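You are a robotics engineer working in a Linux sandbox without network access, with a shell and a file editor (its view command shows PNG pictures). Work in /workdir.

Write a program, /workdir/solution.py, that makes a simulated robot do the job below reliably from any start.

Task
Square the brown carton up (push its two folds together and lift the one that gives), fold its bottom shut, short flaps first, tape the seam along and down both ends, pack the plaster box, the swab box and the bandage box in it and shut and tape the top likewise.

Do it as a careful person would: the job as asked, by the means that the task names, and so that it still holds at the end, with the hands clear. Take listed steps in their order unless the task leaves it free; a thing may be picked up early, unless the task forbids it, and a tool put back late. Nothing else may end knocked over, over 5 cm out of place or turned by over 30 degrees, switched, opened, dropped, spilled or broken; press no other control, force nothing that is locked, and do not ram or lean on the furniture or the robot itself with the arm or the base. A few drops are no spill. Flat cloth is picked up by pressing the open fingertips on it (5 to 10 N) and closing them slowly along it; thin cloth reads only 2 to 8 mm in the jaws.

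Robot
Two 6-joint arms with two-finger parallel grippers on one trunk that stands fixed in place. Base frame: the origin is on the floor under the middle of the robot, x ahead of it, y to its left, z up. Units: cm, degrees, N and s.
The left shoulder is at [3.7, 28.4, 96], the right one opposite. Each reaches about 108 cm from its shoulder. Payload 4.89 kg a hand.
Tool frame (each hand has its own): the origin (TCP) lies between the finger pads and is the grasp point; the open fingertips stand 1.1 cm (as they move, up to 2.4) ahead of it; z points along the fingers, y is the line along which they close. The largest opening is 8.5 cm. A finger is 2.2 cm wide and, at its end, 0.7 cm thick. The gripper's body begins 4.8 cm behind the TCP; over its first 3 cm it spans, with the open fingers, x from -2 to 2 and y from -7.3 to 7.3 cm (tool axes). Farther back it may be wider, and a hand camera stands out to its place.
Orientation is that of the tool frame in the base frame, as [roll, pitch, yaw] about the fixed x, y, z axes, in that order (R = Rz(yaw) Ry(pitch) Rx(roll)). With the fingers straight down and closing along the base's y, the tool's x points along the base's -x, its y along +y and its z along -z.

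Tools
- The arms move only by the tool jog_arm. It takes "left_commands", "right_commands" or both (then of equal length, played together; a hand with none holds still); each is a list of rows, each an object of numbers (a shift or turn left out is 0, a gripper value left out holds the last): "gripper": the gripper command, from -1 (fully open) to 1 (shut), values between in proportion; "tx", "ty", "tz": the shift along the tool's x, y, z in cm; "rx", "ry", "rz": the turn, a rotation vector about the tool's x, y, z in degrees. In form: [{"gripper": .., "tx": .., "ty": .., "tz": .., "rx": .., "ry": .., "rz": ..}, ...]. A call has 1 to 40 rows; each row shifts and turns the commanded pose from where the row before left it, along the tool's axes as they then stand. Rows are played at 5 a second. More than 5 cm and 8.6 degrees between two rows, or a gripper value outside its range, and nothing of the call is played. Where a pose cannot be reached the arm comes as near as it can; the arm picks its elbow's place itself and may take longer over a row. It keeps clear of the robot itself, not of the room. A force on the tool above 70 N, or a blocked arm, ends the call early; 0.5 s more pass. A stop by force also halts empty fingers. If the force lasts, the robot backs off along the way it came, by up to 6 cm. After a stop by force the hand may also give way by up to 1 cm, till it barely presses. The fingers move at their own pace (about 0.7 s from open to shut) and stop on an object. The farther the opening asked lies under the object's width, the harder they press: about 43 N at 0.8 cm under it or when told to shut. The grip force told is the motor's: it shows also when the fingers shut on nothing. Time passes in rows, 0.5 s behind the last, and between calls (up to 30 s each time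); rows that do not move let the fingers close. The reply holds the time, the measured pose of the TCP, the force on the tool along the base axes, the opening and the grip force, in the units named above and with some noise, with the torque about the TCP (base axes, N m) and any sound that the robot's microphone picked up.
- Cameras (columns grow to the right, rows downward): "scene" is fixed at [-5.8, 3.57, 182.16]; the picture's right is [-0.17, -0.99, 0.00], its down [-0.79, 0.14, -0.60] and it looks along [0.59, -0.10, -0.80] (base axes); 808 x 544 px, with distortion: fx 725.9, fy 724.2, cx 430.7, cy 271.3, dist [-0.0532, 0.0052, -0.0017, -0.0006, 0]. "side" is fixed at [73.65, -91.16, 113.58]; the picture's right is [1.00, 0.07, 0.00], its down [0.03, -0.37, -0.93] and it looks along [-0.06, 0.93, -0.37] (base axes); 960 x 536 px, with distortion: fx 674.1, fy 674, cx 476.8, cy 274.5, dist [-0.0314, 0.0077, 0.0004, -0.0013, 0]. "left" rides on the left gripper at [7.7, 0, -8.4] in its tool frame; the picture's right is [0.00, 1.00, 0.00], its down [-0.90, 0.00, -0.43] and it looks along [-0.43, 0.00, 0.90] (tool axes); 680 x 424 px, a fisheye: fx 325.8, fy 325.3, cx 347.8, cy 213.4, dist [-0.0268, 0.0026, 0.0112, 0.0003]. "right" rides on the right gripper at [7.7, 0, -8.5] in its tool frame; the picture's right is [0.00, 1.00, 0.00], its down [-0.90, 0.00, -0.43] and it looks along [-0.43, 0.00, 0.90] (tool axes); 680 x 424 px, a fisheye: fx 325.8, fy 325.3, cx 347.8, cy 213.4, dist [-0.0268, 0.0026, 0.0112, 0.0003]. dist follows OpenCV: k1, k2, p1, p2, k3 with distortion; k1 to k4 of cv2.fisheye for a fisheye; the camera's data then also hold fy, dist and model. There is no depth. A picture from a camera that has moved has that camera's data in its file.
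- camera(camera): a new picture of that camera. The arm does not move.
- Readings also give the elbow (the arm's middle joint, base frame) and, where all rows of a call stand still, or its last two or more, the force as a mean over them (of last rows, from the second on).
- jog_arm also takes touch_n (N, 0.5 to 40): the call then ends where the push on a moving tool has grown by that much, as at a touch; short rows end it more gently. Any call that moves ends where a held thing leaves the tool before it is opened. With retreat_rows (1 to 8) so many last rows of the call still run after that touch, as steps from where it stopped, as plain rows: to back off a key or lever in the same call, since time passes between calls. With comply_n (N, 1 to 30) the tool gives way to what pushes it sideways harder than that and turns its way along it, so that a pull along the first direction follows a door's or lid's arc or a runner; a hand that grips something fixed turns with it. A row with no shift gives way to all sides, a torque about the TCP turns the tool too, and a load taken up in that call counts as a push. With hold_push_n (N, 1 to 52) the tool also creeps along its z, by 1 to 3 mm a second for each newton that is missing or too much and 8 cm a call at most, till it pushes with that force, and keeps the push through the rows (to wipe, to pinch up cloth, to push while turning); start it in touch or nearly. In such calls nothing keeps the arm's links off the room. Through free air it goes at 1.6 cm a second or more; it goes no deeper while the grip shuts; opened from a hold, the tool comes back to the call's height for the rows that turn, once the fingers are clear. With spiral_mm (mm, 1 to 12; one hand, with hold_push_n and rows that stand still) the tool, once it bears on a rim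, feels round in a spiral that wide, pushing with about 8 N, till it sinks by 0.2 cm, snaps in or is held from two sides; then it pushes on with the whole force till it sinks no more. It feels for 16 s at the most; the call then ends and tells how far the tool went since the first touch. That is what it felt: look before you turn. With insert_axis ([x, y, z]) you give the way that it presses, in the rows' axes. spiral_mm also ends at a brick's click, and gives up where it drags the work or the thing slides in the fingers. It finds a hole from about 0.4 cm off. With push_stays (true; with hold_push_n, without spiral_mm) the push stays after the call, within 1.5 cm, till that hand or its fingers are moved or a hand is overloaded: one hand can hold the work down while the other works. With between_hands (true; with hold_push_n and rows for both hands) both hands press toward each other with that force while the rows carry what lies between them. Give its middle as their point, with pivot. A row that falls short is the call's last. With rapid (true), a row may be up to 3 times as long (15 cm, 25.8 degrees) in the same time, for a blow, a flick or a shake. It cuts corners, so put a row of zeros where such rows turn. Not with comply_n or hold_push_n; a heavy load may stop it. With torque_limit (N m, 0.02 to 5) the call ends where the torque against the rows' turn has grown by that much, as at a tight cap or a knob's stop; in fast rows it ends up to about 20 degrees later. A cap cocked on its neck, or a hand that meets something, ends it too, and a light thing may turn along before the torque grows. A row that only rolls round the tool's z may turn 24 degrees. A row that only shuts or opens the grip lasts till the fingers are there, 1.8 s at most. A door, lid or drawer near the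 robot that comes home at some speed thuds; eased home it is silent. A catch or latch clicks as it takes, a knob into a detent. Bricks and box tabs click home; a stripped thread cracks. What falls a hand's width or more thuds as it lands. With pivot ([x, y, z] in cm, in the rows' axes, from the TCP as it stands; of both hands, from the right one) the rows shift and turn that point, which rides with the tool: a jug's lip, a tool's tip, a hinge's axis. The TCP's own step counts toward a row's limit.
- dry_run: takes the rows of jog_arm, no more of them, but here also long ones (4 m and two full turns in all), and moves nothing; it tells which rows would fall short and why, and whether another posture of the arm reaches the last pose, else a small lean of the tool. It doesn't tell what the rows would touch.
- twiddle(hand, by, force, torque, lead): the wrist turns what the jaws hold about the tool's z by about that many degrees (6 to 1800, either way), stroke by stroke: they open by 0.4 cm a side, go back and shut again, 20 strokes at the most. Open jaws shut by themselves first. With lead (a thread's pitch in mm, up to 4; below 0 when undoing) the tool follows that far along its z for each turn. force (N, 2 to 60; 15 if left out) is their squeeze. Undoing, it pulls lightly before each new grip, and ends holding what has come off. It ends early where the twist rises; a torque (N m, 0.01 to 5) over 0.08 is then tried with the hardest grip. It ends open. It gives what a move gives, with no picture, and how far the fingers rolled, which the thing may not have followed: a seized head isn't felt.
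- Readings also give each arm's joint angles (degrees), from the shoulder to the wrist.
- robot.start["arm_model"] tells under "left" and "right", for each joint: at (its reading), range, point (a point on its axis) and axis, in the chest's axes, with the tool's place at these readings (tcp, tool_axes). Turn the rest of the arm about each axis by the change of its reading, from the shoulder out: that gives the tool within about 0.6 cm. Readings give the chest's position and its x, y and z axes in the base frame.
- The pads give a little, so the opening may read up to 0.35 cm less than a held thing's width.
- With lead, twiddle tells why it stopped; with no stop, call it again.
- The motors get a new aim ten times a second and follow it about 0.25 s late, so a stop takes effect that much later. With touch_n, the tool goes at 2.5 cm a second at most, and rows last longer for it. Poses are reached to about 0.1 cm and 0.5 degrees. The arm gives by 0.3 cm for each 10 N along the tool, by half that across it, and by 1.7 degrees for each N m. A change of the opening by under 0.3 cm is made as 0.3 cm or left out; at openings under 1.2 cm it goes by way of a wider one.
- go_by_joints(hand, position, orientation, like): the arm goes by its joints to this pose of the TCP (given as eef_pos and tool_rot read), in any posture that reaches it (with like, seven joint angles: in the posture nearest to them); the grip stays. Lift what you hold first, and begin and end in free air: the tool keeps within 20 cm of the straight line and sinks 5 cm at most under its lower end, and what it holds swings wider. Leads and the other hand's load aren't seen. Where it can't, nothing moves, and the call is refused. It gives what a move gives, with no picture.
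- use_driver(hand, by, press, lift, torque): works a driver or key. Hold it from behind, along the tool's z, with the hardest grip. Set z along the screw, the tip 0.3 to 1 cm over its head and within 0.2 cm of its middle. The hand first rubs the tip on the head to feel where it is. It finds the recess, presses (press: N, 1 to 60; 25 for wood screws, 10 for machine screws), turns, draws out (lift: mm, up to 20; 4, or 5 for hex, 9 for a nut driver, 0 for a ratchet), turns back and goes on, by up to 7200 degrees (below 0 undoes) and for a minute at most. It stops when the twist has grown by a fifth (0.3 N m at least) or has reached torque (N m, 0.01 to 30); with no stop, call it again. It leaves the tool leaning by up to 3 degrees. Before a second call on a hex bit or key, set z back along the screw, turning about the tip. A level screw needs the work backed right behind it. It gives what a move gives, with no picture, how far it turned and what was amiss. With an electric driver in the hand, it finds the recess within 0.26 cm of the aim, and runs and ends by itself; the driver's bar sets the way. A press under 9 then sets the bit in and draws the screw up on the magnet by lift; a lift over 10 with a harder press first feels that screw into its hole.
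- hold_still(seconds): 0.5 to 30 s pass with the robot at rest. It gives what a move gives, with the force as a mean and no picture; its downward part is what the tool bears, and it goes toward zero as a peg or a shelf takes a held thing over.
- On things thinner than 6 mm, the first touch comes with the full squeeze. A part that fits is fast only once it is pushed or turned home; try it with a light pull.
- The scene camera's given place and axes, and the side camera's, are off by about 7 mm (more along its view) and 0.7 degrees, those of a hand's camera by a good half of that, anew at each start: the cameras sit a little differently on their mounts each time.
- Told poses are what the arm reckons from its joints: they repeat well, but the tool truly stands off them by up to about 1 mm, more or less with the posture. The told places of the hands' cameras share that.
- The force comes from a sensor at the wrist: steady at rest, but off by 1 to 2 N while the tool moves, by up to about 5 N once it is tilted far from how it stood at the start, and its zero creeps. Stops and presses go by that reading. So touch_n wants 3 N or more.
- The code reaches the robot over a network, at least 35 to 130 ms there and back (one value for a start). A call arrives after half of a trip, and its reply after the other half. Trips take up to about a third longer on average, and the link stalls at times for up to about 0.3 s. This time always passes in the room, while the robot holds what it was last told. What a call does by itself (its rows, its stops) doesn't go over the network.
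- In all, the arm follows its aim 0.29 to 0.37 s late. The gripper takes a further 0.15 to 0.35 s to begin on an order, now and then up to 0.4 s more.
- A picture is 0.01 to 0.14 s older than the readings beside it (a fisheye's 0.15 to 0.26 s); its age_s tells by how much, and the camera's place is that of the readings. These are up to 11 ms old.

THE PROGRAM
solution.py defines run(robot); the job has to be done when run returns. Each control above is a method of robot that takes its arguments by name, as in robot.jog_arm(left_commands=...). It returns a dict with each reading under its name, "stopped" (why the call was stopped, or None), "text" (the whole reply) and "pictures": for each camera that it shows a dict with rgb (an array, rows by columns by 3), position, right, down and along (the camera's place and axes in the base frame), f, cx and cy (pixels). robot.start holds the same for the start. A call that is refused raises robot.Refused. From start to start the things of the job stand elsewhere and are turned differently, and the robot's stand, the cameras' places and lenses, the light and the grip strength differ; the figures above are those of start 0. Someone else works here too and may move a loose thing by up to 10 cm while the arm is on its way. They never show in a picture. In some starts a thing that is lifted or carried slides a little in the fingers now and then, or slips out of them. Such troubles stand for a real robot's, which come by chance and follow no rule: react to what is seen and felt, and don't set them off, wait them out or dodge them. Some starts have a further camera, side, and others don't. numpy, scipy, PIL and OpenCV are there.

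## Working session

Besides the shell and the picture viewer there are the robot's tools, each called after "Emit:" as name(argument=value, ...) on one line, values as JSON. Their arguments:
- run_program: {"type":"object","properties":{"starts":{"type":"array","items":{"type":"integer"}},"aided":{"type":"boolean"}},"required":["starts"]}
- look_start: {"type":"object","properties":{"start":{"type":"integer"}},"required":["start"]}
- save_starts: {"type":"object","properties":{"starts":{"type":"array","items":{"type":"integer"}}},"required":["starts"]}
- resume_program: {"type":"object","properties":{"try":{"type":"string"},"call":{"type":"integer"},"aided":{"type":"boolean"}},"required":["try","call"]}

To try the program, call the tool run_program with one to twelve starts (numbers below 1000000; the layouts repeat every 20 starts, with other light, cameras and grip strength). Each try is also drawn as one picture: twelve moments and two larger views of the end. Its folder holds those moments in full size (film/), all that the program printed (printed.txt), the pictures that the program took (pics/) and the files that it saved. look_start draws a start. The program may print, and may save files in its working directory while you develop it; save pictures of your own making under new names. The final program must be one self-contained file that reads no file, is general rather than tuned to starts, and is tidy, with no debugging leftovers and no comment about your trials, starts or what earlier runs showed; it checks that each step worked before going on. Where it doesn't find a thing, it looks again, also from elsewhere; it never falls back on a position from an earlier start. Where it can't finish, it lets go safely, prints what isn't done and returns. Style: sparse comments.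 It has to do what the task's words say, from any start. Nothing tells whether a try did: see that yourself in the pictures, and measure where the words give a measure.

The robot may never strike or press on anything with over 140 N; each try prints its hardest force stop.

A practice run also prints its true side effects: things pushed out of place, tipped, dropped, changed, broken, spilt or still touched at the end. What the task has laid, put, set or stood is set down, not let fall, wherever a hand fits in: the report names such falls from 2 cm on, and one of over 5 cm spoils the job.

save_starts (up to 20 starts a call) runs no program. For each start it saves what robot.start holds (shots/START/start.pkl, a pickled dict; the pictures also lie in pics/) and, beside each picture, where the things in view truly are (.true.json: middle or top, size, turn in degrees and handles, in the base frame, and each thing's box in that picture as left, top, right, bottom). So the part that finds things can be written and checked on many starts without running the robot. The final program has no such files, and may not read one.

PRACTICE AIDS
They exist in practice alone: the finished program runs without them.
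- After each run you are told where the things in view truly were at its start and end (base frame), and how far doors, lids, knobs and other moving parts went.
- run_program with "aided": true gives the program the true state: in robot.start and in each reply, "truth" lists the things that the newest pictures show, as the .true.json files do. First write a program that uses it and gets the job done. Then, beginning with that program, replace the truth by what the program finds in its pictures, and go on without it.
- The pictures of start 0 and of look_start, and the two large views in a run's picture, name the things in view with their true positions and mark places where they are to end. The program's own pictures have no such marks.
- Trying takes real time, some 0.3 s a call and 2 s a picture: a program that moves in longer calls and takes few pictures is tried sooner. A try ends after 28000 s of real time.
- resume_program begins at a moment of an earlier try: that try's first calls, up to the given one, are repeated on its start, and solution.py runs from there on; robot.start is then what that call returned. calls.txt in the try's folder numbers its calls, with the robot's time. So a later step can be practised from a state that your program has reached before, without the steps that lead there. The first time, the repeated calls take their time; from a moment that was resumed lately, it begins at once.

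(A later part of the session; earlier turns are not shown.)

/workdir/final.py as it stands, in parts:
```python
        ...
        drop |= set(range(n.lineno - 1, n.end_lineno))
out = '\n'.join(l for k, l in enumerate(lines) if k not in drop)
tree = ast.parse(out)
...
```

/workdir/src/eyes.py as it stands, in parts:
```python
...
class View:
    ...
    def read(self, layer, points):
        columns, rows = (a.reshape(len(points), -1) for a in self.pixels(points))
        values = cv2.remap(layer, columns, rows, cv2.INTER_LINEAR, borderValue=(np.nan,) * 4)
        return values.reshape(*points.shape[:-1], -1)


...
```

```bash
cd /workdir; cat src/eyes.py
```

```text
# ---------------------------------------------------------------- pictures

class View:
    """A picture with its camera; `tone` holds the log of its brightness, red over green and green over blue."""

    def __init__(self, picture, offset=(0, 0, 0)):
        self.axes = np.array([picture[k] for k in ('right', 'down', 'along')], np.float32)
        self.place = np.float32(picture['position'] + np.dot(offset, self.axes))
        self.focal = np.float32([picture['f'], picture.get('fy', picture['f'])])
        self.centre = np.float32([picture['cx'], picture['cy']])
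        self.dist = np.float32([*picture.get('dist', ()), 0, 0, 0, 0, 0])
        self.fisheye = picture.get('model') == 'fisheye'
        rgb = cv2.GaussianBlur(np.float32(picture['rgb']), (0, 0), 0.7)
        r, g, b = np.log(rgb + 6).transpose(2, 0, 1)
        self.tone = np.dstack([(r + g + b) / 3, r - g, g - b])
        self.hidden = rgb.max(2) < 4

    def pixels(self, points):
        x, y, z = np.moveaxis((np.float32(points) - self.place) @ self.axes.T, -1, 0)
        k, r = self.dist, np.hypot(x, y) + 1e-6
        if self.fisheye:
            t = np.arctan2(r, z)
            scale = t * (1 + t * t * (k[0] + t * t * (k[1] + t * t * (k[2] + t * t * k[3])))) / r
        else:
            t = np.minimum(r / np.maximum(z, 1e-3), 1.5)
            scale = t * (1 + t * t * (k[0] + t * t * k[1])) / r
        return x * scale * self.focal[0] + self.centre[0], y * scale * self.focal[1] + self.centre[1]

    def rays(self, columns, rows):
        points = np.float64(np.dstack([np.ravel(columns), np.ravel(rows)]))
        K = np.array([[self.focal[0], 0, self.centre[0]], [0, self.focal[1], self.centre[1]], [0, 0, 1]])
        undo = cv2.fisheye.undistortPoints if self.fisheye else cv2.undistortPoints
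        plain = undo(points, K, np.float64(self.dist[:4])).reshape(-1, 2)
        d = np.column_stack([plain, np.ones(len(plain))]) @ self.axes
        return d / norm(d, axis=1, keepdims=True)

    def hide(self, centres, radii):
        """Leaves out what lies behind these balls."""
        height, width = self.hidden.shape
        columns, rows = np.meshgrid(np.arange(2, width, 4), np.arange(2, height, 4))
        away = centres - self.place
        near = norm(away, axis=1) > radii + 0.5
        hit = self.rays(columns, rows) @ away[near].T > np.sqrt((away[near] ** 2).sum(1) - radii[near] ** 2)
        self.hidden |= cv2.resize(np.uint8(hit.any(1)).reshape(rows.shape), (width, height)) > 0

    def layer(self, image, blur=0):
        image = np.float32(image).reshape(*self.hidden.shape, -1)
        if blur > 0.5:
            image = cv2.GaussianBlur(image, (0, 0), blur).reshape(image.shape)
        return np.where(self.hidden[..., None], np.float32('nan'), image)

    def read(self, layer, points):
        columns, rows = (a.reshape(len(points), -1) for a in self.pixels(points))
        values = cv2.remap(layer, columns, rows, cv2.INTER_LINEAR, borderValue=(np.nan,) * 4)
        return values.reshape(*points.shape[:-1], -1)


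def edges(lines, piece):
    """Cuts lines (start, end, the normals of their two faces) into pieces of the same form."""
    pieces = []
    for a, b, *faces in np.array(lines, float):
        n = max(1, round(norm(b - a) / piece))
        pieces += [(a + (b - a) * i / n, a + (b - a) * (i + 1) / n, *faces) for i in range(n)]
    return np.float32(pieces)


def cuboid(size, piece, T=np.eye(4)):
    """The edges of a block that stands on the origin of T."""
    axes, half = T[:3, :3].T, np.asarray(size) / 2
    lines = []
    for k, s, t in itertools.product(range(3), (-1, 1), (-1, 1)):
        i, j = (k + 1) % 3, (k + 2) % 3
        middle = T[:3, 3] + half[2] * axes[2] + s * half[i] * axes[i] + t * half[j] * axes[j]
        lines.append((middle - half[k] * axes[k], middle + half[k] * axes[k], s * axes[i], t * axes[j]))
    return edges(lines, piece)


def outline(corners, piece):
    """The edges of a level shape whose corners run anticlockwise."""
    return edges([(corners[k - 1], corners[k], Z, Z) for k in range(len(corners))], piece)


def strip(u0, u1, v0, v1, z0, z1, piece):
    return outline([(u0, v0, z0), (u1, v0, z1), (u1, v1, z1), (u0, v1, z0)], piece)


def contrast(view, layer, model, poses, reach, signed):
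    """For each pose of a model, how well its edges show, summed, and how many of them could show."""
    R, at = np.float32(poses[:, :3, :3].transpose(0, 2, 1)), np.float32(poses[:, None, :3, 3])
    along = (model[:, 1] - model[:, 0]) @ R
    middle = (model[:, 1] + model[:, 0]) / 2 @ R + at
    ray = middle - view.place
    distance = norm(ray, axis=-1, keepdims=True)
    facing = np.minimum((model[:, 2] @ R * ray).sum(-1), (model[:, 3] @ R * ray).sum(-1)) < -0.05 * distance[..., 0]
    across = np.cross(along, ray)
    across *= np.maximum(reach, 1.2 * distance / view.focal[0]) / (norm(across, axis=-1, keepdims=True) + 1e-6)
    points = middle[:, :, None] + along[:, :, None] * np.float32([[-0.33], [0], [0.33]])
    step = view.read(layer, points + across[:, :, None]) - view.read(layer, points - across[:, :, None])
    step = np.maximum(step.mean((2, 3)), 0) if signed else norm(step.mean(2), axis=-1)
    seen = facing & np.isfinite(step)
    return np.where(seen, step / (step + 0.15), 0).sum(1), seen.sum(1)


def search(score, guess, span, step, fine, motion=None, keep=6):
    """The pose near a guess with the best score, from grids that grow finer; score(poses, step) rates them."""
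    def poses(places):
        if motion:
            return motion(places)
        D = np.tile(np.eye(4), (len(places), 1, 1))
        D[:, :2, 3] = places[:, :2]
        D[:, :3, :3] = Rotation.from_euler('z', places[:, 2], degrees=True).as_matrix()
        return guess @ D

    def rate(places):
        return np.concatenate([score(poses(places[i:i + 4000]), step[0]) for i in range(0, len(places), 4000)])

    step = np.array(step, float)
    grid = [np.arange(-round(a / b), round(a / b) + 1) * b for a, b in zip(span, step)]
    places = np.array(list(itertools.product(*grid)))
    around = np.array(list(itertools.product((-2, -1, 0, 1, 2), repeat=len(step))))
    while True:
        scores, best = rate(places), []
        while len(best) < keep and scores.max() > -np.inf:
            best.append((scores.max(), places[scores.argmax()]))
            scores[np.abs((places - best[-1][1]) / step).max(1) < 2.5] = -np.inf
        if step[0] <= fine:
            return poses(best[0][1][None])[0], best[0][0]
        step, keep = step / 2, max(1, keep // 2)
        places = np.concatenate([place + around * step for _, place in best[:keep * 2]])


def fit(views, model, guess, span, step, image=lambda view: view.tone * (1, 2, 2),
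        fine=0.07, signed=False, pull=0, **how):
    """Finds a model of edges in the views; gives its pose and how well it shows, from 0 to 1.

    With `signed` the model is an outline, and the image has to be higher inside it.
    Each cm from the guess costs `pull`.
    """
    images, layers = [image(view) for view in views], {}

    def score(poses, reach):
        if reach not in layers:
            layers[reach] = [v.layer(i, 0.25 * reach * v.focal[0] / norm(guess[:3, 3] - v.place))
                             for v, i in zip(views, images)]
        shown, seen = np.sum([contrast(v, l, model, poses, 0.6 * reach, signed)
                              for v, l in zip(views, layers[reach])], 0)
        off = norm(poses[:, :3, 3] - guess[:3, 3], axis=1)
        return shown / np.maximum(seen, 0.3 * len(model) * len(views)) - pull * off

    return search(score, guess, span, step, fine, **how)


def camera_offset(picture, T, gap):
    """How far a hand's camera sits from where it is told to be, from where the finger pads show."""
    view = View(picture)
    lines = []
    for s in (-1, 1):
        corners = [(-1.1, 0, -3), (-1.1, 0, 0), (1.1, 0, 0), (1.1, 0.7, 0), (1.1, 0.7, -1), (1.1, 0, 0), (1.1, 0, -3.4)]
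        corners = [(x + 0.1, s * (gap / 2 + y), tip(gap) - 0.1 + z) for x, y, z in corners]
        lines += [(corners[i], corners[i + 1], X, X) for i in (0, 1, 2, 3, 5)]
    found, score = fit([view], edges(lines, 0.55), T, (1.2,) * 3, (0.15,) * 3, lambda v: v.tone[..., 0] / 2, 0.015,
                       motion=lambda places: np.array([shift(p) for p in places]) @ T)
    return view.axes @ (T - found)[:3, 3], score


COLOURS = {'plaster box': lambda a, b: (a < -0.1) & (b < -0.3),
           'swab box': lambda a, b: (a < -0.22) & (b > -0.12),
           'bandage box': lambda a, b: (a > 0.2) & (a < 0.62) & (b < -0.2),
           'red': lambda a, b: (a > 0.55) & (b > -0.28) & (b < 0.3),
           'shiny red': lambda a, b: (a > 0.32) & (b > -0.33) & (b < 0.2),
           'orange': lambda a, b: (a > 0.2) & (b > 0.36)}
TABLE, TABLE_TINT, LEAFLET = 72, (0.12, 0.055), spin(X, -29)
ROLLER, HANDLE = shift(14.2, -5.05, 2.9), shift(0, -1.71, 2.85)
LONG, SHORT, DEEP, FLAP, BOARD = 22.0, 15.0, 9.6, 7.5, 0.35

# The carton's bulk, how far the middle of that lies from the middle of its walls, and how high the latter is.
STANCES = {'flat': ((37, 24.6, 1.3), (7.5, 0), 0.6),
           'tube': ((22.7, 24.6, 15.7), (0, 0), 7.85),
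           'standing': ((22.7, 15.7, 24.6), (0, 0), 12.3),
           'capped': ((22.7, 15.7, 17.45), (0, 0), 12.3),
           'lying': ((22.7, 17.45, 15.7), (0, -3.575), 7.85),
           'open': ((22.7, 15.7, 17.45), (0, 0), 5.15),
           'splayed': ((22.7, 22, 17.45), (0, 0), 5.15),
           'shut': ((22.7, 15.7, 10.3), (0, 0), 5.15)}
BOXES = {'plaster box': (9.5, 5.5, 3.2), 'swab box': (8.5, 5.5, 3.8), 'bandage box': (8.0, 5.2, 3.6)}


def coloured(view, name):
    return COLOURS[name](view.tone[..., 1], view.tone[..., 2]) & ~view.hidden & (view.tone[..., 0] > 3.2)


def patches(view, name, height):
    """The patches of a colour as they would lie at this height: area, middle and the hull's mask."""
    mask = cv2.morphologyEx(np.uint8(coloured(view, name)), cv2.MORPH_OPEN, np.ones((2, 2), np.uint8))
    count, labels = cv2.connectedComponents(cv2.dilate(mask, np.ones((9, 9), np.uint8)))
    found = []
    for k in range(1, count):
        rows, columns = np.nonzero((labels == k) & (mask > 0))
        hull = cv2.convexHull(np.column_stack([columns, rows]))[:, 0]
        rays = view.rays(*hull.T)
        if len(rows) > 40 and rays[:, 2].max() < -0.2:
            points = view.place + rays * (height - view.place[2]) / rays[:, 2:]
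            found.append((cv2.contourArea(np.float32(points[:, :2])), (points.max(0) + points.min(0)) / 2,
                          cv2.fillConvexPoly(np.zeros_like(mask), hull, 1)))
    return found


def find_box(views, name, height, allowed):
    """A small box that stands at this height: the pose of its foot, its size as it lies, and how well it shows."""
    seen = [(view, middle, mask) for view in views for area, middle, mask in patches(view, name, height + 2)
            if 12 < area < 160 and allowed(middle)]
    best, tried = (None, None, 0), []
    for _, middle, _ in seen:
        if any(norm(middle - other) < 3 for other in tried):
            continue
        tried.append(middle)
        masks = {view: mask for view, other, mask in seen if norm(middle - other) < 5}
        for order, cost in (((0, 1, 2), 0), ((0, 2, 1), 0.02), ((1, 2, 0), 0.04)):
            size = np.array(BOXES[name])[list(order)]
            T, _ = fit(list(masks), cuboid(size, 1.5), flat(*middle[:2], height, 0), (2.4, 2.4, 90), (0.6, 0.6, 10),
                       lambda view: 0.2 * cv2.GaussianBlur(np.float32(masks[view]), (0, 0), 1), 0.3)
            T, score = fit(list(masks), cuboid(size, 1.5), T, (0.75, 0.75, 6), (0.15, 0.15, 2), fine=0.08, keep=2)
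            if score - cost > best[2]:
                best = T, size, score - cost
    return best


def find_leaflet(views, height):
    """The middle of the foot of the leaflet, which stands along the back of the table."""
    inner = apply(LEAFLET, [(u, 0, w) for u in np.linspace(-19.5, 19.5, 9) for w in np.linspace(1.5, 28.5, 5)])
    outer = np.vstack([apply(LEAFLET, [(u, 0, w) for u in (-24, 24) for w in np.linspace(2, 28, 5)]),
                       [(u, -3, 0) for u in np.linspace(-20, 20, 8)]])
    layers = []
    for view in views:
        light, a, b = np.moveaxis(view.tone - np.median(view.tone[~view.hidden], axis=0), -1, 0)
        layers.append(view.layer(np.clip(-b / 0.1 - 0.3, 0, 1) * (np.abs(a + 0.07) < 0.15) * (light > -0.4), 3))

    def score(poses, _):
        points = np.vstack([inner, outer]) @ poses[:, :3, :3].transpose(0, 2, 1) + poses[:, None, :3, 3]
        white = sum(np.nan_to_num(view.read(layer, points)[..., 0]) for view, layer in zip(views, layers))
        return white[:, :len(inner)].mean(1) - white[:, len(inner):].mean(1)

    L, _ = search(score, flat(70, 0, height, 0) @ spin(Z, -90), (66, 48, 100), (6, 6, 10), 1.5, keep=12)
    return settle_leaflet(views, L, 3)


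def settle_leaflet(views, L, span):
    corners = apply(LEAFLET, [(-21, 0, 0), (21, 0, 0), (21, 0, 30.2), (-21, 0, 30.2)])
    sheet = edges([(corners[k - 1], corners[k], -LEAFLET[:3, 1], -LEAFLET[:3, 1]) for k in range(4)], 3)
    return fit(views, sheet, L, (span, span, 2 * span, span), (1, 1, 2, 1), fine=0.13, keep=2,
               motion=lambda places: np.array([L @ flat(x, y, z, yaw) for x, y, yaw, z in places]))


def find_flat(views, guess, span, turn):
    """The middle of the lower long wall of the flat carton, from its outline, its slots and its creases."""
    def dark(view):
        return -view.tone[..., 0]

    slots = [strip(3.7, 4.3, v - 3.6, v + 3.6, 1.3, 1.3, 1.5) for v in (-8.6, 8.6)]
    creases = [strip(*u, v - 0.3, v + 0.3, *z, 4) for v in (-4.85, 4.85)
               for u, z in (((-10, 3), (0.7, 1.2)), ((5, 25), (1.3, 1.3)))]
    shape = np.vstack([strip(-10.9, 25.9, -12.4, 12.4, 0.5, 0.9, 3), *slots])
    F, _ = fit(views, shape, guess, (span, span, turn), (1, 1, 3),
               lambda v: v.tone @ np.float32([-1, 0, 3]), 0.5, True, keep=24)
    F, _ = fit(views, np.vstack([shape, *creases]), F, (0.8, 0.8, 2), (0.2, 0.2, 0.7), dark, 0.05, True, keep=2)
    return F, max(fit([view], np.vstack(slots), F, (0.4, 0.4, 0), (0.2, 0.2, 1), dark, 0.2, True)[1] for view in views)


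def find_edge(views, L):
    """How far the table's front edge, with its yellow band, lies before the leaflet."""
    E, _ = fit(views, strip(-40, 40, -0.5, 0.5, -0.5, -0.5, 4), L @ shift(0, -30, 0), (0, 8, 2), (0.4, 0.4, 1),
               lambda view: 2 * view.tone[..., 2], 0.2, True)
    return -(inv(L) @ E)[1, 3]


def on_roll(radius, angles, z, axis=(3.35, 0.95)):
    return [(axis[0] + radius * cos(a), axis[1] + radius * sin(a), z) for a in angles]


def shares(views, parts, poses, blur=0):
    """For each pose, and each of its parts (a colour and points), how many of the points show that colour."""
    found = []
    for name, points in parts:
        points = np.float32(points) @ poses[:, :3, :3].transpose(0, 2, 1) + poses[:, None, :3, 3]
        values = np.hstack([view.read(view.layer(coloured(view, name), blur), points)[..., 0] for view in views])
        found.append(np.nansum(values, 1) / np.maximum(np.isfinite(values).sum(1), 0.7 * points.shape[1]))
    return np.array(found).T


def find_gun(views, height, allowed):
    """The tape gun, lying on its side plate, and how well the colours of its handle, hub and roll fit."""
    parts = (('shiny red', [(a, -1.71, 4.3) for a in range(-14, -3)]), ('red', on_roll(2.8, range(0, 360, 30), 5.6)),
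             ('orange', on_roll(4.6, range(0, 360, 30), 5.5)))
    model = np.vstack([cuboid((12.6, 2.2, 2.9), 1.3, shift(-8.8, -1.71, 1.4)),
                       outline(on_roll(3.7, range(0, 360, 20), 5.7), 1.3)])
    seen = [(view, middle) for view in views for area, middle, _ in patches(view, 'red', height + 4)
            if area > 12 and allowed(middle)]
    best, tried = (None, 0), []
    for _, middle in seen:
        if any(norm(middle - other) < 6 for other in tried):
            continue
        tried.append(middle)
        near = list({view: 0 for view, other in seen if norm(middle - other) < 16})
        G, _ = search(lambda poses, step: shares(near, parts, poses, 5 * step).sum(1), flat(*middle[:2], height, 0),
                      (12, 12, 180), (1.5, 1.5, 8), 0.4)
        G, _ = fit(near, model, G, (1.2, 1.2, 6), (0.2, 0.2, 1), lambda v: v.tone[..., 1] - v.tone[..., 2] / 2, keep=2)
        best = max(best, (G, shares(near, parts, G[None]).min()), key=lambda f: f[1])
    return best


def find_fallen_gun(views, height, allowed):
    """The tape gun however it lies, from views from several sides, and how well the colours of its faces fit."""
    def ring(radius, z, normal=None, angles=range(0, 360, 40)):
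        return [(p, (cos(a), sin(a), 0) if normal is None else normal)
                for a, p in zip(angles, on_roll(radius, angles, z))]

    def handle(*offsets):
        return [(apply(HANDLE, (a, y, z)), n) for a in (-14.3, -11, -8, -5) for y, z, n in offsets]

    parts = (('shiny red', 0.45, handle((1.1, 0, Y), (-1.1, 0, -Y), (0, 1.45, Z), (0, -1.45, -Z))),
             ('shiny red', -0.3, handle(*[(2.2 * cos(a), 2.5 * sin(a), (0, -s * sin(a), s * cos(a)))
                                         for a in range(0, 360, 90) for s in (-1, 1)])),
             ('red', 0.2, ring(2.9, 5.6, Z) + ring(2.9, 0.6, -Z, (50, 90, 130))),
             ('orange', 0.35, ring(4.5, 5.4, Z) + ring(4.5, 0.6, -Z, (50, 90, 130)) + ring(5.3, 1.2) + ring(5.3, 4.8)),
             ('orange', 0.15, [(apply(ROLLER, 1.25 * n + z * Z), n) for n in (X, Y, -Y) for z in (-1.5, 1.5)]))
    layers = {(view, name): view.layer(coloured(view, name), 2) for view in views for name, _, _ in parts}

    def score(poses, _):
        total, R = 0, np.float32(poses[:, :3, :3].transpose(0, 2, 1))
        for name, weight, faces in parts:
            points, normals = np.float32(faces).transpose(1, 0, 2)[:, None] @ R
            points += poses[:, None, :3, 3]
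            hits, seen = 0.15, 0.5
            for view in views:
                facing = np.maximum(((view.place - points) * normals).sum(-1) / norm(view.place - points, axis=-1), 0)
                hits += (np.nan_to_num(view.read(layers[view, name], points)[..., 0], nan=0.3) * facing).sum(1)
                seen += facing.sum(1)
            total += weight * hits / seen
        return total

    def motion(places):
        G = np.tile(np.eye(4), (len(places), 1, 1))
        G[:, :3, :3] = Rotation.from_euler('xyz', places[:, 3:] + (0, 20, 0), degrees=True).as_matrix()
        G[:, :3, 3] = middle + places[:, :3]
        return G @ shift(3, 0, -2.9)

    seen = [(area, middle) for view in views
            for area, middle, _ in patches(view, 'red', height + 6) if area > 6 and allowed(middle)]
    if not seen:
        return None, 0
    middle = max(seen, key=lambda s: s[0])[1]
    return search(score, None, (8, 8, 2, 180, 30, 180), (2, 2, 2, 45, 30, 20), 0.25, motion, 16)


def find_held_gun(view, G):
    """The gun as it has dipped in the fingers, from the tape's edges on its roll and on its roller."""
    rims = [on_roll(5.3, range(220, 330, 15), 0.6), on_roll(5.3, range(325, 215, -15), 5.4),
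            on_roll(1.25, range(210, 340, 20), 0.6, ROLLER[:2, 3]),
            on_roll(1.25, range(330, 200, -20), 5.4, ROLLER[:2, 3])]
    model = edges([(a, b, -Y, -Y) for rim in rims for a, b in zip(rim, rim[1:])], 2)
    grip = shift(-5, 0, 2.9)
    return fit([view], model, G, (8,), (0.25,), lambda v: v.tone[..., 1] + v.tone[..., 2], 0.04, True,
               motion=lambda dips: np.array([G @ grip @ spin(Y, 3 * d) @ inv(grip) for d, in dips]))


def find_seam(views, C):
    """The pose C of the shut carton's mouth, lined up with the seam or with the tape on it."""
    def motion(places):
        return np.array([C @ flat(0, v, 0, yaw) for v, yaw in places])

    found = [fit(views, strip(-10.5, 10.5, -w, w, BOARD, BOARD, 2), C, (1, 6), (0.2, 1),
                 lambda v: v.tone @ np.float32([-2, 1, 1]), 0.05, True, motion=motion) for w in (0.15, 2.4)]
    return max(found, key=lambda f: f[1])[0]


def tape_shows(views, C):
    """How much the tape differs from the card beside it, piece by piece from the left end to the right."""
    down = np.linspace(-1.1, -4.1, 5)
    pieces = [*[(-11.35, z, -X) for z in down[::-1]], *[(u, BOARD, Z) for u in np.linspace(-10, 10, 27)],
              *[(11.35, z, X) for z in down]]
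    shows = np.full(len(pieces), np.nan)
    for view in views:
        layer = view.layer(view.tone, 1)
        for k, (u, z, normal) in enumerate(pieces):
            points = apply(C, [[(u, v, z) for v in side] for side in ((-1.4, -0.5, 0.5, 1.4), (-4.4, -3.5, 3.5, 4.4))])
            if unit(view.place - points[0, 0]) @ C[:3, :3] @ normal > 0.2:
                weights = (0, 0.5, 0.5) if normal[2] else (1, 3, 0)
                shows[k] = np.fmax(shows[k], np.subtract(*view.read(layer, points).mean(1)) @ weights)
    return shows


def tube(angle):
    """The edges of the carton that lies on a long wall, with this angle between its walls."""
    along, out = np.array([cos(angle), 0, sin(angle)]), np.array([-sin(angle), 0, cos(angle)])
    corners = [BOARD * Z + s * LONG / 2 * X + t * SHORT * along for s, t in ((-1, 0), (1, 0), (1, 1), (-1, 1))]
    normals, end, lines = [-Z, -out, Z, out], (DEEP / 2 + FLAP) * Y, []
    for k in range(4):
        a, b = (corners[i % 4] + BOARD * normals[k] for i in (k, k + 1))
        corner = corners[k] + BOARD * unit(normals[k] + normals[k - 1])
        lines += [(a + s * end, b + s * end, normals[k], s * Y) for s in (-1, 1)]
        lines.append((corner - end, corner + end, normals[k], normals[k - 1]))
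    return edges(lines, 3)


def find_tube(views, guess, wide):
    grid = ((15, 15, 28), (1.5, 1.5, 4)) if wide else ((10, 4, 9), (1, 1, 3))
    found = [(*fit(views, tube(a), guess, *grid, fine=0.5, keep=4 + 8 * wide), a) for a in range(12, 112, 5)]
    found = [(*fit(views, tube(a + b), T, (0.5, 0.5, 1.5), (0.25, 0.25, 0.75), fine=0.13, keep=1), a + b)
             for T, _, a in sorted(found, key=lambda f: -f[1])[:3] for b in range(-2, 3)]
    T, score, angle = max(found, key=lambda f: f[1])
    return T, angle, score if score > 0.48 else 0


def find_carton(views, stance, guess, wide=False):
    """The carton near a guess: its pose, the angle between its walls and how well it shows."""
    size, middle, _ = STANCES[stance]
    if stance == 'flat':
        F, score = find_flat(views, guess, 14, 30)
        return F, 0, score - 0.13 if score > 0.55 else 0
    if stance == 'tube':
        return find_tube(views, guess, wide)
    model = cuboid(size, 3, shift(*middle, 0))
    if stance == 'splayed':
        walls = cuboid(STANCES['shut'][0], 3)
        flaps = [[(-11, s * 7.7, 10), (-11, s * 9.9, 17.1), (11, s * 9.9, 17.1), (11, s * 7.7, 10)] for s in (-1, 1)]
        flaps += [[(u, -7.3, 10), (u, -7.3, 17.1), (u, 7.3, 17.1), (u, 7.3, 10)] for u in (-11.2, 11.2)]
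        model = np.vstack([walls[walls[:, :2, 2].min(1) < 10],
                           edges([(*f[k:k + 2], Z, Z) for f in flaps for k in range(3)], 3)])
    span, pull = ((18, 18, 45), 0) if wide else ((11, 11, 24), 0.006)
    T, score = fit(views, model, guess, span, (1, 1, 3), pull=pull, keep=12)
    if stance == 'lying' and score > 0.4:
        # Its outline is much like that of its neighbours in the turn, but only here is the top plain card.
        top = apply(T, [[(u, v, size[2]) for u in np.linspace(-9, 9, 10)] for v in np.linspace(-10, 3, 8)])
        tints = [view.read(view.layer(view.tone[..., 2], 1.5), top) for view in views]
        score += np.clip(5 * (0.045 - max(np.ma.masked_invalid(t).std() or 0 for t in tints)), -0.15, 0.15)
    return T, 90, score
```

```bash
cd /workdir; ls runs | tail -20; ls runs/060_start303 runs/060_start303/film
```

```text
058_start141
058_start146
058_start149
058_start155
058_start163
059_start280
059_start281
059_start283
059_start285
059_start287
059_start288
059_start289
059_start291
059_start292
059_start293
059_start294
059_start299
060_start303
060_start323
060_start343
runs/060_start303:
calls.txt
film
film.png
log.txt
pics
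printed.txt
solution.py
view_000.pkl
view_001.pkl
view_002.pkl
view_003.pkl
view_004.pkl
view_005.pkl
view_006.pkl
view_007.pkl
view_008.pkl
view_009.pkl
view_010.pkl
view_011.pkl
view_012.pkl
view_013.pkl
view_014.pkl
view_015.pkl
view_016.pkl
view_017.pkl
view_018.pkl
view_019.pkl
view_020.pkl
view_021.pkl
view_022.pkl
view_023.pkl
view_024.pkl
view_025.pkl
view_026.pkl
view_027.pkl
view_028.pkl
view_029.pkl
view_030.pkl
view_031.pkl
view_032.pkl
view_033.pkl
view_034.pkl
view_035.pkl
view_036.pkl
view_037.pkl
view_038.pkl
view_039.pkl
view_040.pkl
view_041.pkl
view_042.pkl
view_043.pkl
view_044.pkl
view_045.pkl
view_046.pkl
view_047.pkl
view_048.pkl
view_049.pkl
view_050.pkl
view_051.pkl
view_052.pkl

runs/060_start303/film:
00_0s.png
01_32s.png
02_62s.png
03_94s.png
04_135s.png
05_177s.png
06_220s.png
07_283s.png
08_358s.png
09_447s.png
10_558s.png
11_677s.png
```

View /workdir/runs/060_start303/film.png

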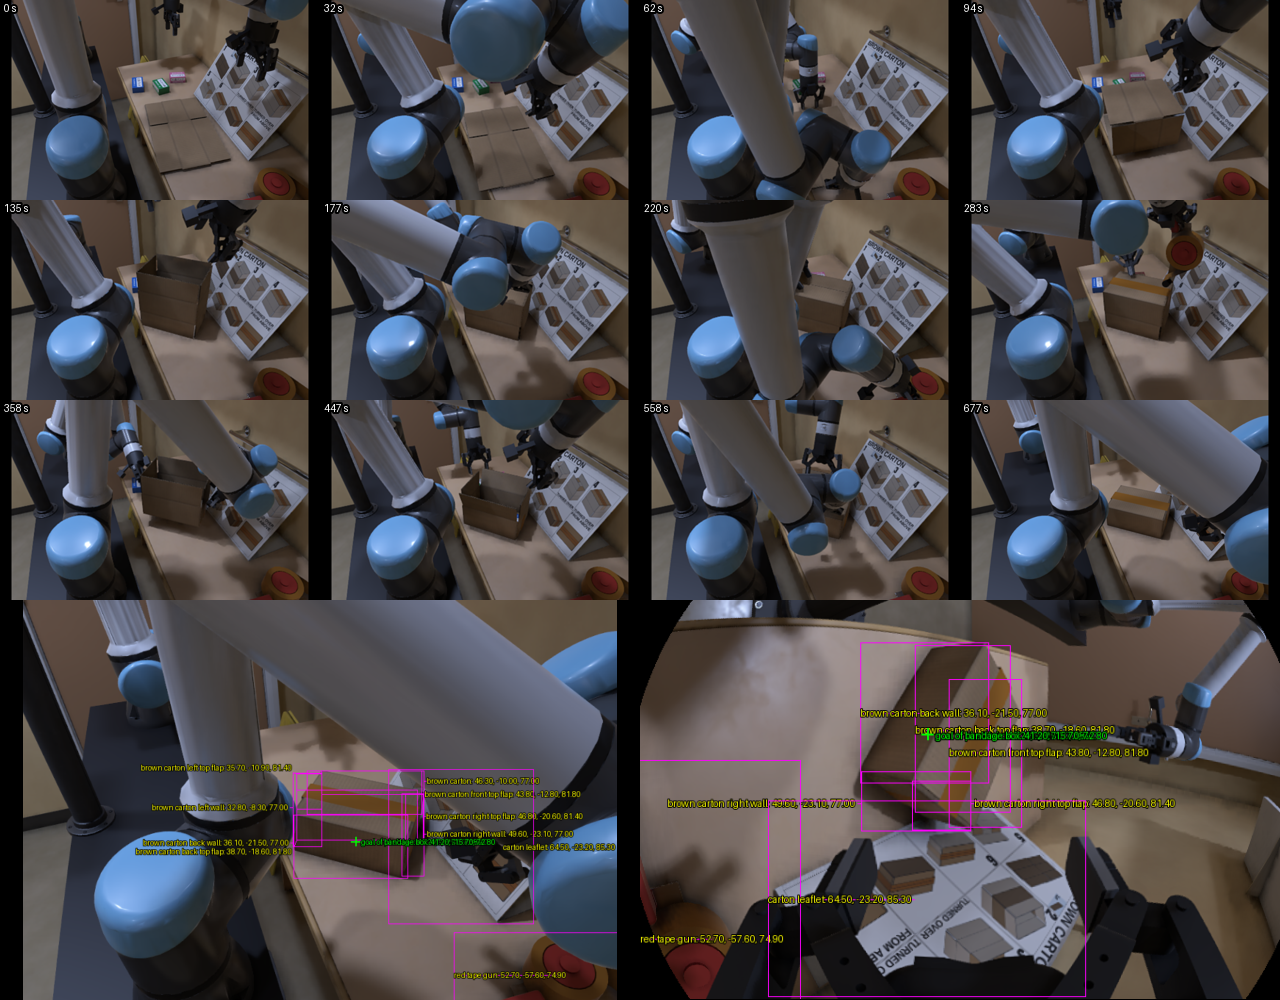

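```bash
cd /workdir; for s in 303 323 343; do echo == $s; grep -nE "TAPE|wall |down \[|heard|snap" runs/060_start$s/log.txt | cut -c1-260 | head -24; done; ls runs/060_start303/pics | tail -30
```

```text
== 303
43:[wall 12.05 1.25 7.4N [11.71 -0.01 -4.48]] t=242.4  rip | l [-5.93  0.03 18.78] F [-1.3  0.1 19.2] g 8.74 | r [11.05  0.04 31.8 ] F [ 5.3  2.4 -5.4] g 2.22
48:[wall -12.70 1.25 6.3N [-12.13   0.12  -0.45]] t=274.6  rip | l [-5.84  6.31 19.75] F [-0.4 -1.4 19.3] g 0.0 | r [-23.02   0.04  32.45] F [-8.7  3.8 -4.6] g 2.38
49:[down [-11.91   0.19  -5.74]] t=277.1  rip snap rip snap | l [-5.74  6.33 19.74] F [ 3.  -2.  20.7] g 0.0 | r [-22.88   0.01  27.1 ] F [-10.8   3.6  -2.1] g 2.38
54:TAPE [0.41 0.39 0.43 0.44 0.4  0.41 0.4  0.41 0.42 0.42 0.41 0.42 0.42 0.42 0.42 0.43 0.43 0.43 0.43 0.42 0.43 0.43 0.43 0.43 0.43 0.42 0.42 0.43 0.42 0.43 0.42 0.43  nan  nan  nan  nan  nan]
56:TAPE [0.41 0.41 0.43 0.44 0.4  0.42 0.42 0.43 0.42 0.42 0.43 0.43 0.43 0.44 0.44 0.44 0.44 0.44 0.43 0.42 0.43 0.43 0.43 0.43 0.43 0.43 0.42 0.43 0.42 0.43 0.42 0.43  nan  nan  nan  nan  nan]
98:[wall 12.49 1.25 7.4N [12.26  0.04 -4.51]] t=608.8  rip | l [-4.76 -0.23 11.39] F [-2.  -1.5 20.6] g 8.74 | r [11.51  0.02 24.61] F [ 4.9  2.2 -4.2] g 2.18
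103:[wall -12.37 1.25 6.7N [-11.63   0.11  -0.76]] t=640.9  rip | l [-5.55  6.43 12.4 ] F [ 0.4 -2.9 20.3] g 0.0 | r [-22.56   0.03  24.96] F [-9.3  3.5 -4. ] g 2.3
104:[down [-11.46   0.23  -6.05]] t=643.5  rip snap rip snap | l [-5.41  6.49 12.39] F [ 5.  -1.2 19.1] g 0.0 | r [-22.48   0.09  19.6 ] F [-10.9   3.4  -1.6] g 2.3
109:TAPE [0.44 0.43 0.42 0.41 0.44 0.42 0.41 0.41 0.41 0.41 0.42 0.42 0.43 0.42 0.42 0.43 0.43 0.43 0.43 0.43 0.44 0.43 0.43 0.43 0.43 0.43 0.43 0.42 0.43 0.43 0.43 0.41  nan  nan  nan  nan  nan]
111:TAPE [0.44 0.43 0.42 0.41 0.44 0.43 0.42 0.42 0.42 0.42 0.43 0.43 0.45 0.43 0.43 0.44 0.44 0.43 0.44 0.43 0.44 0.43 0.43 0.43 0.43 0.43 0.43 0.42 0.43 0.43 0.43 0.41  nan  nan  nan  nan  nan]
== 323
46:TAPE [ 0.04  0.02  0.01  0.03  0.03  0.01  0.01  0.01 -0.   -0.01 -0.02 -0.02 -0.01 -0.   -0.09   nan   nan -0.02 -0.03 -0.02   nan -0.01 -0.04 -0.01 -0.   -0.   -0.   -0.01 -0.01 -0.02 -0.03 -0.11   nan
49:TAPE [ 0.04  0.03  0.04  0.04  0.03  0.01  0.01  0.01  0.01  0.    0.    0.    0.01  0.    0.    0.01  0.01  0.    0.    0.    0.    0.01  0.    0.    0.    0.    0.01  0.    0.    0.   -0.03 -0.07   nan
62:[wall 11.94 1.25 7.9N [11.61  0.05 -4.51]] t=317.5  rip | l [-6.29  0.81 18.76] F [ 1.  -0.5 19.5] g 8.69 | r [10.96  0.02 31.77] F [ 8.7 -0.6 -2.9] g 2.24
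67:[wall -13.22 1.25 8.3N [-12.71   0.14  -0.23]] t=348.6  rip | l [-5.75  6.32 19.75] F [ 0.5 -1.  18.8] g 0.0 | r [-23.45   0.1   32.78] F [-7.2 -1.2 -2.6] g 2.28
68:[down [-12.6    0.17  -5.57]] t=351.1  rip snap rip snap | l [-5.68  6.34 19.74] F [ 2.7 -1.  21.4] g 0.0 | r [-23.4  -0.   27.4] F [-10.   -0.7   0.4] g 2.28
73:TAPE [0.38 0.39 0.39 0.37 0.39 0.41 0.41 0.42 0.42 0.42 0.42 0.43 0.43 0.43 0.42 0.42 0.43 0.44 0.43 0.43 0.43 0.43 0.44 0.43 0.44 0.43 0.43 0.43 0.44 0.43 0.43 0.44  nan  nan  nan  nan  nan]
75:TAPE [0.39 0.39 0.4  0.37 0.39 0.43 0.43 0.43 0.43 0.42 0.43 0.43 0.44 0.43 0.44 0.43 0.43 0.44 0.44 0.43 0.43 0.44 0.44 0.43 0.44 0.43 0.43 0.43 0.44 0.43 0.43 0.44  nan  nan  nan  nan  nan]
116:[wall 12.29 1.25 9.0N [12.07  0.12 -4.49]] t=677.1  rip | l [-4.91 -0.52 11.32] F [ 2.6 -2.8 20.6] g 8.72 | r [11.35  0.01 24.64] F [ 9.7  0.4 -2.5] g 2.24
121:[wall -12.81 1.25 8.4N [-12.3    0.07  -0.73]] t=708.3  rip | l [-5.57  6.17 12.39] F [ 1.2 -2.5 19. ] g 0.0 | r [-23.05   0.04  25.11] F [-7.3 -0.3 -2. ] g 2.24
122:[down [-12.11   0.26  -6.02]] t=710.8  rip snap rip snap | l [-5.52  6.22 12.4 ] F [ 2.7 -1.  21.1] g 0.0 | r [-22.97   0.07  19.75] F [-9.1 -0.1  1.1] g 2.28
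127:TAPE [0.44 0.44 0.42 0.4  0.44 0.41 0.41 0.41 0.41 0.41 0.41 0.42 0.42 0.42 0.42 0.43 0.42 0.43 0.42 0.42 0.42 0.42 0.43 0.43 0.43 0.42 0.42 0.41 0.42 0.42 0.43 0.44  nan  nan  nan  nan  nan]
129:TAPE [0.44 0.44 0.42 0.4  0.44 0.42 0.41 0.42 0.42 0.41 0.42 0.42 0.42 0.43 0.43 0.43 0.43 0.43 0.43 0.43 0.43 0.42 0.43 0.43 0.43 0.42 0.42 0.42 0.42 0.42 0.43 0.44  nan  nan  nan  nan  nan]
== 343
45:[wall 12.21 1.25 9.0N [12.   -0.01 -4.48]] t=241.9  rip | l [-5.42  0.02 18.7 ] F [-1.4 -1.7 19.6] g 8.76 | r [11.31 -0.07 31.8 ] F [10.1 -1.9 -2.7] g 2.2
50:[wall -12.62 1.25 7.9N [-12.32  -0.08  -0.92]] t=274.0  rip | l [-4.95  6.53 19.84] F [ 0.4 -0.4 18.6] g 0.0 | r [-22.89   0.02  32.19] F [-6.8 -1.6 -3.8] g 2.2
51:[down [-12.24  -0.04  -6.44]] t=276.5  rip | l [-4.92  6.54 19.83] F [ 1.4 -1.  21.1] g 0.0 | r [-22.74   0.02  26.72] F [-8.5 -1.6 -2.7] g 2.23
52:[away] t=279.2  snap | l [-4.92  6.52 19.83] F [ 0.3  0.4 19.2] g 0.0 | r [-24.23   0.07  39.54] F [ 1.4 -1.7 -4. ] g 2.2
56:TAPE [0.42 0.43 0.42 0.44 0.46 0.4  0.4  0.4  0.41 0.41 0.41 0.41 0.41 0.41 0.41 0.42 0.42 0.42 0.42 0.42 0.42 0.42 0.41 0.42 0.42 0.42 0.42 0.42 0.42 0.42 0.42 0.41  nan  nan  nan  nan  nan]
58:TAPE [0.42 0.43 0.43 0.44 0.46 0.41 0.41 0.41 0.41 0.41 0.42 0.41 0.41 0.42 0.42 0.43 0.42 0.42 0.42 0.42 0.42 0.42 0.42 0.42 0.42 0.42 0.42 0.42 0.42 0.42 0.42 0.41 0.34  nan  nan  nan  nan]
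100:[wall 12.18 1.25 8.8N [11.93 -0.03 -4.44]] t=607.1  rip | l [-5.32 -0.31 11.35] F [-1.1 -4.  19.7] g 8.67 | r [11.15  0.04 24.68] F [ 9.7 -1.3 -5. ] g 2.23
105:[wall -12.70 1.25 9.6N [-12.35  -0.03  -1.03]] t=639.2  rip | l [-5.2   6.37 12.44] F [-1.8 -2.7 20. ] g 0.0 | r [-23.    -0.04  24.89] F [-7.8 -1.9 -3.2] g 2.23
106:[down [-12.27   0.06  -6.47]] t=641.8  rip snap rip snap rip snap rip snap | l [-5.16  6.37 12.43] F [ 0.1 -3.3 19.6] g 0.0 | r [-22.85  -0.05  19.49] F [-11.7  -1.8  -0.5] g 2.23
111:TAPE [0.43 0.43 0.43 0.44 0.47 0.4  0.4  0.4  0.41 0.41 0.41 0.41 0.41 0.42 0.42 0.42 0.42 0.42 0.42 0.42 0.42 0.42 0.42 0.42 0.42 0.42 0.42 0.41 0.42 0.42 0.42 0.44  nan  nan  nan  nan  nan]
113:TAPE [0.43 0.43 0.43 0.44 0.47 0.41 0.42 0.41 0.42 0.42 0.42 0.42 0.43 0.43 0.43 0.43 0.43 0.43 0.43 0.43 0.43 0.42 0.42 0.42 0.42 0.42 0.42 0.41 0.42 0.42 0.42 0.44  nan  nan  nan  nan  nan]
210_left.json
210_left.png
212_left.json
212_left.png
224_left.json
224_left.png
225_right.json
225_right.png
228_left.json
228_left.png
229_right.json
229_right.png
242_right.json
242_right.png
243_left.json
243_left.png
245_right.json
245_right.png
247_right.json
247_right.png
254_left.json
254_left.png
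282_left.json
282_left.png
283_right.json
283_right.png
285_left.json
285_left.png
286_right.json
286_right.png
```

```bash
cd /workdir; cat dev/vis.py; cat /tmp/lib.py; cat src/dev.py | head -90
```

```text
import sys,pickle,time; sys.path.insert(0,'/workdir/dev')
from fake import LAY
exec(''.join(open(f'/workdir/src/{n}.py').read() for n in ('core','eyes')))
np.set_printoptions(precision=2,suppress=True,linewidth=200)
def start(i): return pickle.load(open(f'/workdir/shots/{i}/start.pkl','rb'))
def tpose(s,h):
    T=shift(s[h+'_eef_pos']); T[:3,:3]=Rotation.from_euler('xyz',s[h+'_tool_rot'],degrees=True).as_matrix(); return T
def draw(im,view,model,T,col=(0,255,0),k=1):
    for a,b,n1,n2 in model:
        P=apply(T,[a,b]); r=P.mean(0)-view.place
        if min((T[:3,:3]@n1)@r,(T[:3,:3]@n2)@r)<0:
            u,v=view.pixels(P); cv2.polylines(im,[np.int32((np.c_[u,v]*k+(k-1)/2)*8)],False,col,1,cv2.LINE_AA,3)
import json,glob
def pic(path):
    d=json.load(open(path.replace('.png','.json'))); d['rgb']=cv2.imread(path)[:,:,::-1].copy(); return d
def show(ims,cols,f='a'):
    H=max(i.shape[0] for i in ims); W=max(i.shape[1] for i in ims); ims=[np.pad(i,((0,H-i.shape[0]),(0,W-i.shape[1]),(0,0))) for i in ims]
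    while len(ims)%cols: ims.append(ims[0]*0)
    cv2.imwrite(f'/workdir/v/{f}.png',np.vstack([np.hstack(ims[k:k+cols]) for k in range(0,len(ims),cols)]))
def rec(f):
    d=pickle.load(open(f,'rb'))
    if d['picture']['rgb'].ndim<3: d['picture']['rgb']=cv2.imdecode(d['picture']['rgb'],1)
    v=View(d['picture']); v.place=d['place']; v.hidden=np.unpackbits(d['hidden'])[:v.hidden.size].reshape(v.hidden.shape)>0
    v.tone[...,1:]-=d['job'].get('cast',{}).get(d['camera'],0)
    v.bgr=d['picture']['rgb'][:,:,::-1].copy(); v.d=d; t=d['truth'] or []; v.truth={x['name']:x for x in (t.get('things',t) if isinstance(t,dict) else t)}; return v
def recs(run): return [rec(f) for f in sorted(glob.glob(f'/workdir/runs/{run}/view_*.pkl'))]
def shade(v):
    im=v.bgr.copy(); cs,_=cv2.findContours(np.uint8(v.hidden),cv2.RETR_LIST,cv2.CHAIN_APPROX_NONE); cv2.drawContours(im,cs,-1,(255,0,255),1); return im
def ortho(v,F,z,img,u0=-16,u1=31,v0=-16,v1=16,k=9,grid=0):
    U,Vv=np.meshgrid(np.arange(u0,u1,1/k),np.arange(v1,v0,-1/k))
    c,r=v.pixels(apply(F,np.dstack([U,Vv,U*0+z]))); im=cv2.remap(img,c,r,cv2.INTER_CUBIC)
    if grid:
        for u in range(int(np.ceil(u0/grid))*grid,int(u1)+1,grid):
            for w in range(int(np.ceil(v0/grid))*grid,int(v1)+1,grid): cv2.circle(im,(int((u-u0)*k),int((v1-w)*k)),2 if u==0 or w==0 else 1,(0,255,0),-1)
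    return im
import sys,pickle,glob; sys.path.insert(0,'/workdir/dev')
from fake import *
exec(''.join(open(f'/workdir/src/{n}.py').read() for n in ('core','eyes','steps','dev')))
note=probe=report=lambda *a,**k:None
def load(run,k):
    job=DEV['job']=Job(Fake(3)); d=pickle.load(open(f'/workdir/runs/{run}/view_{k:03d}.pkl','rb')); vars(job).update(d['job'])
    for h in HANDS:
        T=d['poses'][h]; job.arms.aim[h]=T; job.arms.last[h+'_eef_pos']=T[:3,3]; job.arms.last[h+'_tool_rot']=Rotation.from_matrix(T[:3,:3]).as_euler('xyz',degrees=True)
    return job,d
import itertools
def why(job,names_only=None):
    old=Job.plan
    def plan(self,what,paths,but=('carton',),more=(),still=None,load=None,**k):
        if names_only is None or names_only in what:
            blocks=self.blocks(*but)+list(more)
            names=['beam','mast','table','wall','shelf','rail','leaflet']+[n for n in self.loose if n not in but for _ in self.loose[n]]+['more']*len(more)
            for hand,(path,*ch) in paths.items():
                R=[]
                for how in itertools.product(*ch):
                    p=Posture(hand,path(*how),(load or self.arms.load).get(hand,())); R.append((p.merit(blocks),how,p))
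                for m,how,p in sorted(R,key=lambda r:-r[0])[:DEV.get('top',1)]:
                    kk=p.ease.argmin(); rooms=[p.room([b]) for b in blocks]; j=int(np.argmin([r.min() for r in rooms]))
                    print(f'   {what} {hand} merit {m:.2f} {how} ease {p.ease[kk]:.2f}@{kk}/{len(p.ease)} q={p.q[kk].round().astype(int)} room {rooms[j].min():.1f} {names[j]}@{rooms[j].argmin()}')
        k['least']=-9
        r=old(self,what,paths,but,more,still,load,**k); print('  ->',what,round(self.merits[-1],2),self.picks); return r
    job.plan=plan.__get__(job)


import sys
np.set_printoptions(precision=2, suppress=True, linewidth=200)
DEV = {'truth': {}}


def note(*a):
    if a[0] == 'plan' and (a[2] > .6 and a[1] != 'shift the gun' or sys._getframe(3).f_code.co_name in ('choose_place', 'roomier', 'shifting')) or a[0] == 'plan' and a[1] == 'shift the gun' and a[2] < -.1: return
    with open('log.txt', 'a') as f:
        print(*a, file=f)


def truth(rep):
    t = rep.get('truth') or []
    return {x['name']: x for x in (t.get('things', t) if isinstance(t, dict) else t)}


def state(T):
    return ' '.join(sorted(f"{n[13:].replace(' flap', '').replace(' bottom', 'B').replace(' top', 'T').replace(' wall', 'W')}={t['now']:.0f}"
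                           for n, t in T.items() if 'now' in t and abs(t['now']) > 1.5 and n[13:] not in ('back wall', 'left wall')))


def walls(T, yaw):
    names = ('brown carton left wall', 'brown carton right wall')
    if all(n in T for n in names):
        a, b = (np.array(T[n]['centre']) for n in names)
        return flat(*(a + b) / 2, yaw + wrap(np.degrees(np.arctan2(*(b - a)[1::-1])) - yaw, 180))


def probe(what, look=False, cams=()):
    job = DEV['job']; a = job.arms; W = inv(job.places['carton']); R = W[:3, :3]
    note(f"[{what}] t={a.last['time']}", a.last.get('stopped') or '', ' '.join(a.heard[DEV.get('nh', 0):]),
         *[f"| {h[0]} {apply(W, a.pose(h)[:3, 3])} F {np.round(R @ a.force(h), 1)} g {a.gap(h)}" for h in HANDS]); DEV['nh'] = len(a.heard)
    if 'truth' not in a.robot.start: return
    T = {}
    for c in list(cams) or (['right'] if look else []):
        T.update(truth(job.view(c).reply))
    if T:
        K = walls(T, yaw_of(job.places['carton']))
        note('    STATE', state(T), *(['walls', (W @ K)[:3, 3], round(yaw_of(W @ K), 1)] if K is not None else []))
        if 'red tape gun' in T and 'right' in a.holding:
            G = a.pose('right') @ inv(GRASP) @ shift(0, 0, 2.9)
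            note('    gun in hand', apply(inv(G), T['red tape gun']['centre']), T['red tape gun']['tilt'])


def report(name, T, score, stance=None, angle=None):
    S, more = DEV['truth'], ''
    name = 'red tape gun' if name == GUN else name
    if T is None:
        return note('SEE', name, 'none')
    if name == 'fallen':
        D = inv(DEV['job'].table) @ T
        return note('SEE', f"#{DEV.get('rec')} fallen", D[:3, 3].round(1), Rotation.from_matrix(D[:3, :3]).as_euler('xyz', degrees=True).round(), round(float(score), 2))
    if name == 'carton':
        K = walls(S, yaw_of(T))
        if stance in ('flat', 'tube') and 'brown carton' in S:
            K = flat(*S['brown carton']['centre'], S['brown carton']['yaw'])
        more = f'{stance} {angle:.0f} ' + state(S)
    else:
        K = flat(*S[name]['centre'], S[name]['yaw']) if name in S else None
    error = f'err {(inv(K) @ T)[:2, 3]} {wrap(yaw_of(inv(K) @ T), 180):.1f}' if K is not None else ''
    job = DEV['job']; D = inv(job.table) @ T if hasattr(job, 'table') else T
    note('SEE', f"#{DEV.get('rec')}", name, f'at {D[:2, 3].round(1)} {yaw_of(D):.0f}', error, score if isinstance(score, list) else round(score, 2), more)


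def record(camera, reply, view):
    import pickle
    view.reply = reply
    k = DEV['rec'] = DEV.get('rec', -1) + 1
    T = truth(reply)
    for n in ('red tape gun', 'brown carton', *BOXES):
        if n in T and n in DEV['truth'] and norm(np.subtract(T[n]['centre'], DEV['truth'][n]['centre'])) > 1:
            note('    moved', n, np.subtract(T[n]['centre'], DEV['truth'][n]['centre']), 'tilt', T[n].get('tilt'), 't', reply.get('time'))
    if reply.get('time', 0) > DEV.get('seen', 0) + 1.5:
        DEV['truth'] = {n: t for n, t in DEV['truth'].items() if 'now' not in t}
    DEV['seen'] = reply.get('time', 0)
    DEV['truth'].update(T)
    picture = dict(reply['pictures'][camera]); picture['rgb'] = cv2.imencode('.png', picture['rgb'])[1]
    job = DEV['job']
    pickle.dump({'camera': camera, 'picture': picture, 'place': view.place, 'hidden': np.packbits(view.hidden), 'time': reply.get('time'),
                 'truth': reply.get('truth'), 'poses': {h: job.arms.pose(h) for h in HANDS},
                 'job': {k: v for k, v in vars(job).items() if k != 'arms'}}, open(f'view_{k:03d}.pkl', 'wb'))
```

```bash
cd /workdir; grep -n "heard" src/core.py src/steps.py src/eyes.py | cut -c1-160
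python3 - <<'E'
s=open('final.py').read()
s=s.replace("if k not in drop)","if k not in drop and 'self.heard' not in l)")
open('final.py','w').write(s)
E
python3 dev/wrap.py; python3 final.py; grep -nE "note\(|probe\(|report\(|record\(|sys\.|open\(|heard|pickle|truth" solution.py; python3 -m pyflakes solution.py 2>&1 | head; python3 -c "
import ast;ast.parse(open('/workdir/solution.py').read())"; grep -n "#" solution.py; grep -n "print(" solution.py; cp -r src good060
```

```text
src/core.py:243:        self.heard = []
src/core.py:284:            self.heard += re.findall(r'\w+', ''.join(re.findall(r'heard: (.*)', reply['text'])))
1764 lines; longest 120
python3.13: No module named pyflakes
25:# ---------------------------------------------------------------- geometry
131:# ---------------------------------------------------------------- arms
368:# ---------------------------------------------------------------- pictures
543:# The carton's bulk, how far the middle of that lies from the middle of its walls, and how high the latter is.
799:        # Its outline is much like that of its neighbours in the turn, but only here is the top plain card.
806:# ---------------------------------------------------------------- the job
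842:    # ------------------------------------------------------------ the room
871:    # ------------------------------------------------------------ moving
982:    # ------------------------------------------------------------ looking
1094:    # ------------------------------------------------------------ squaring
1221:    # ------------------------------------------------------------ turning
1252:        # Leans and rolls at which only the fingertips touch the wall.
1288:    # ------------------------------------------------------------ folding
1403:    # ------------------------------------------------------------ taping
1506:        # The side of the handle that the hand comes from, and the tilt from which the gun is left to settle.
1673:    # ------------------------------------------------------------ packing
1734:    # ------------------------------------------------------------ the whole
1761:            print(f'Stopped: {trouble}. Not done: ' + ', '.join(name for name, _ in steps[k:]) + '.')
1763:    print('The carton is packed, and taped at both ends.')
```

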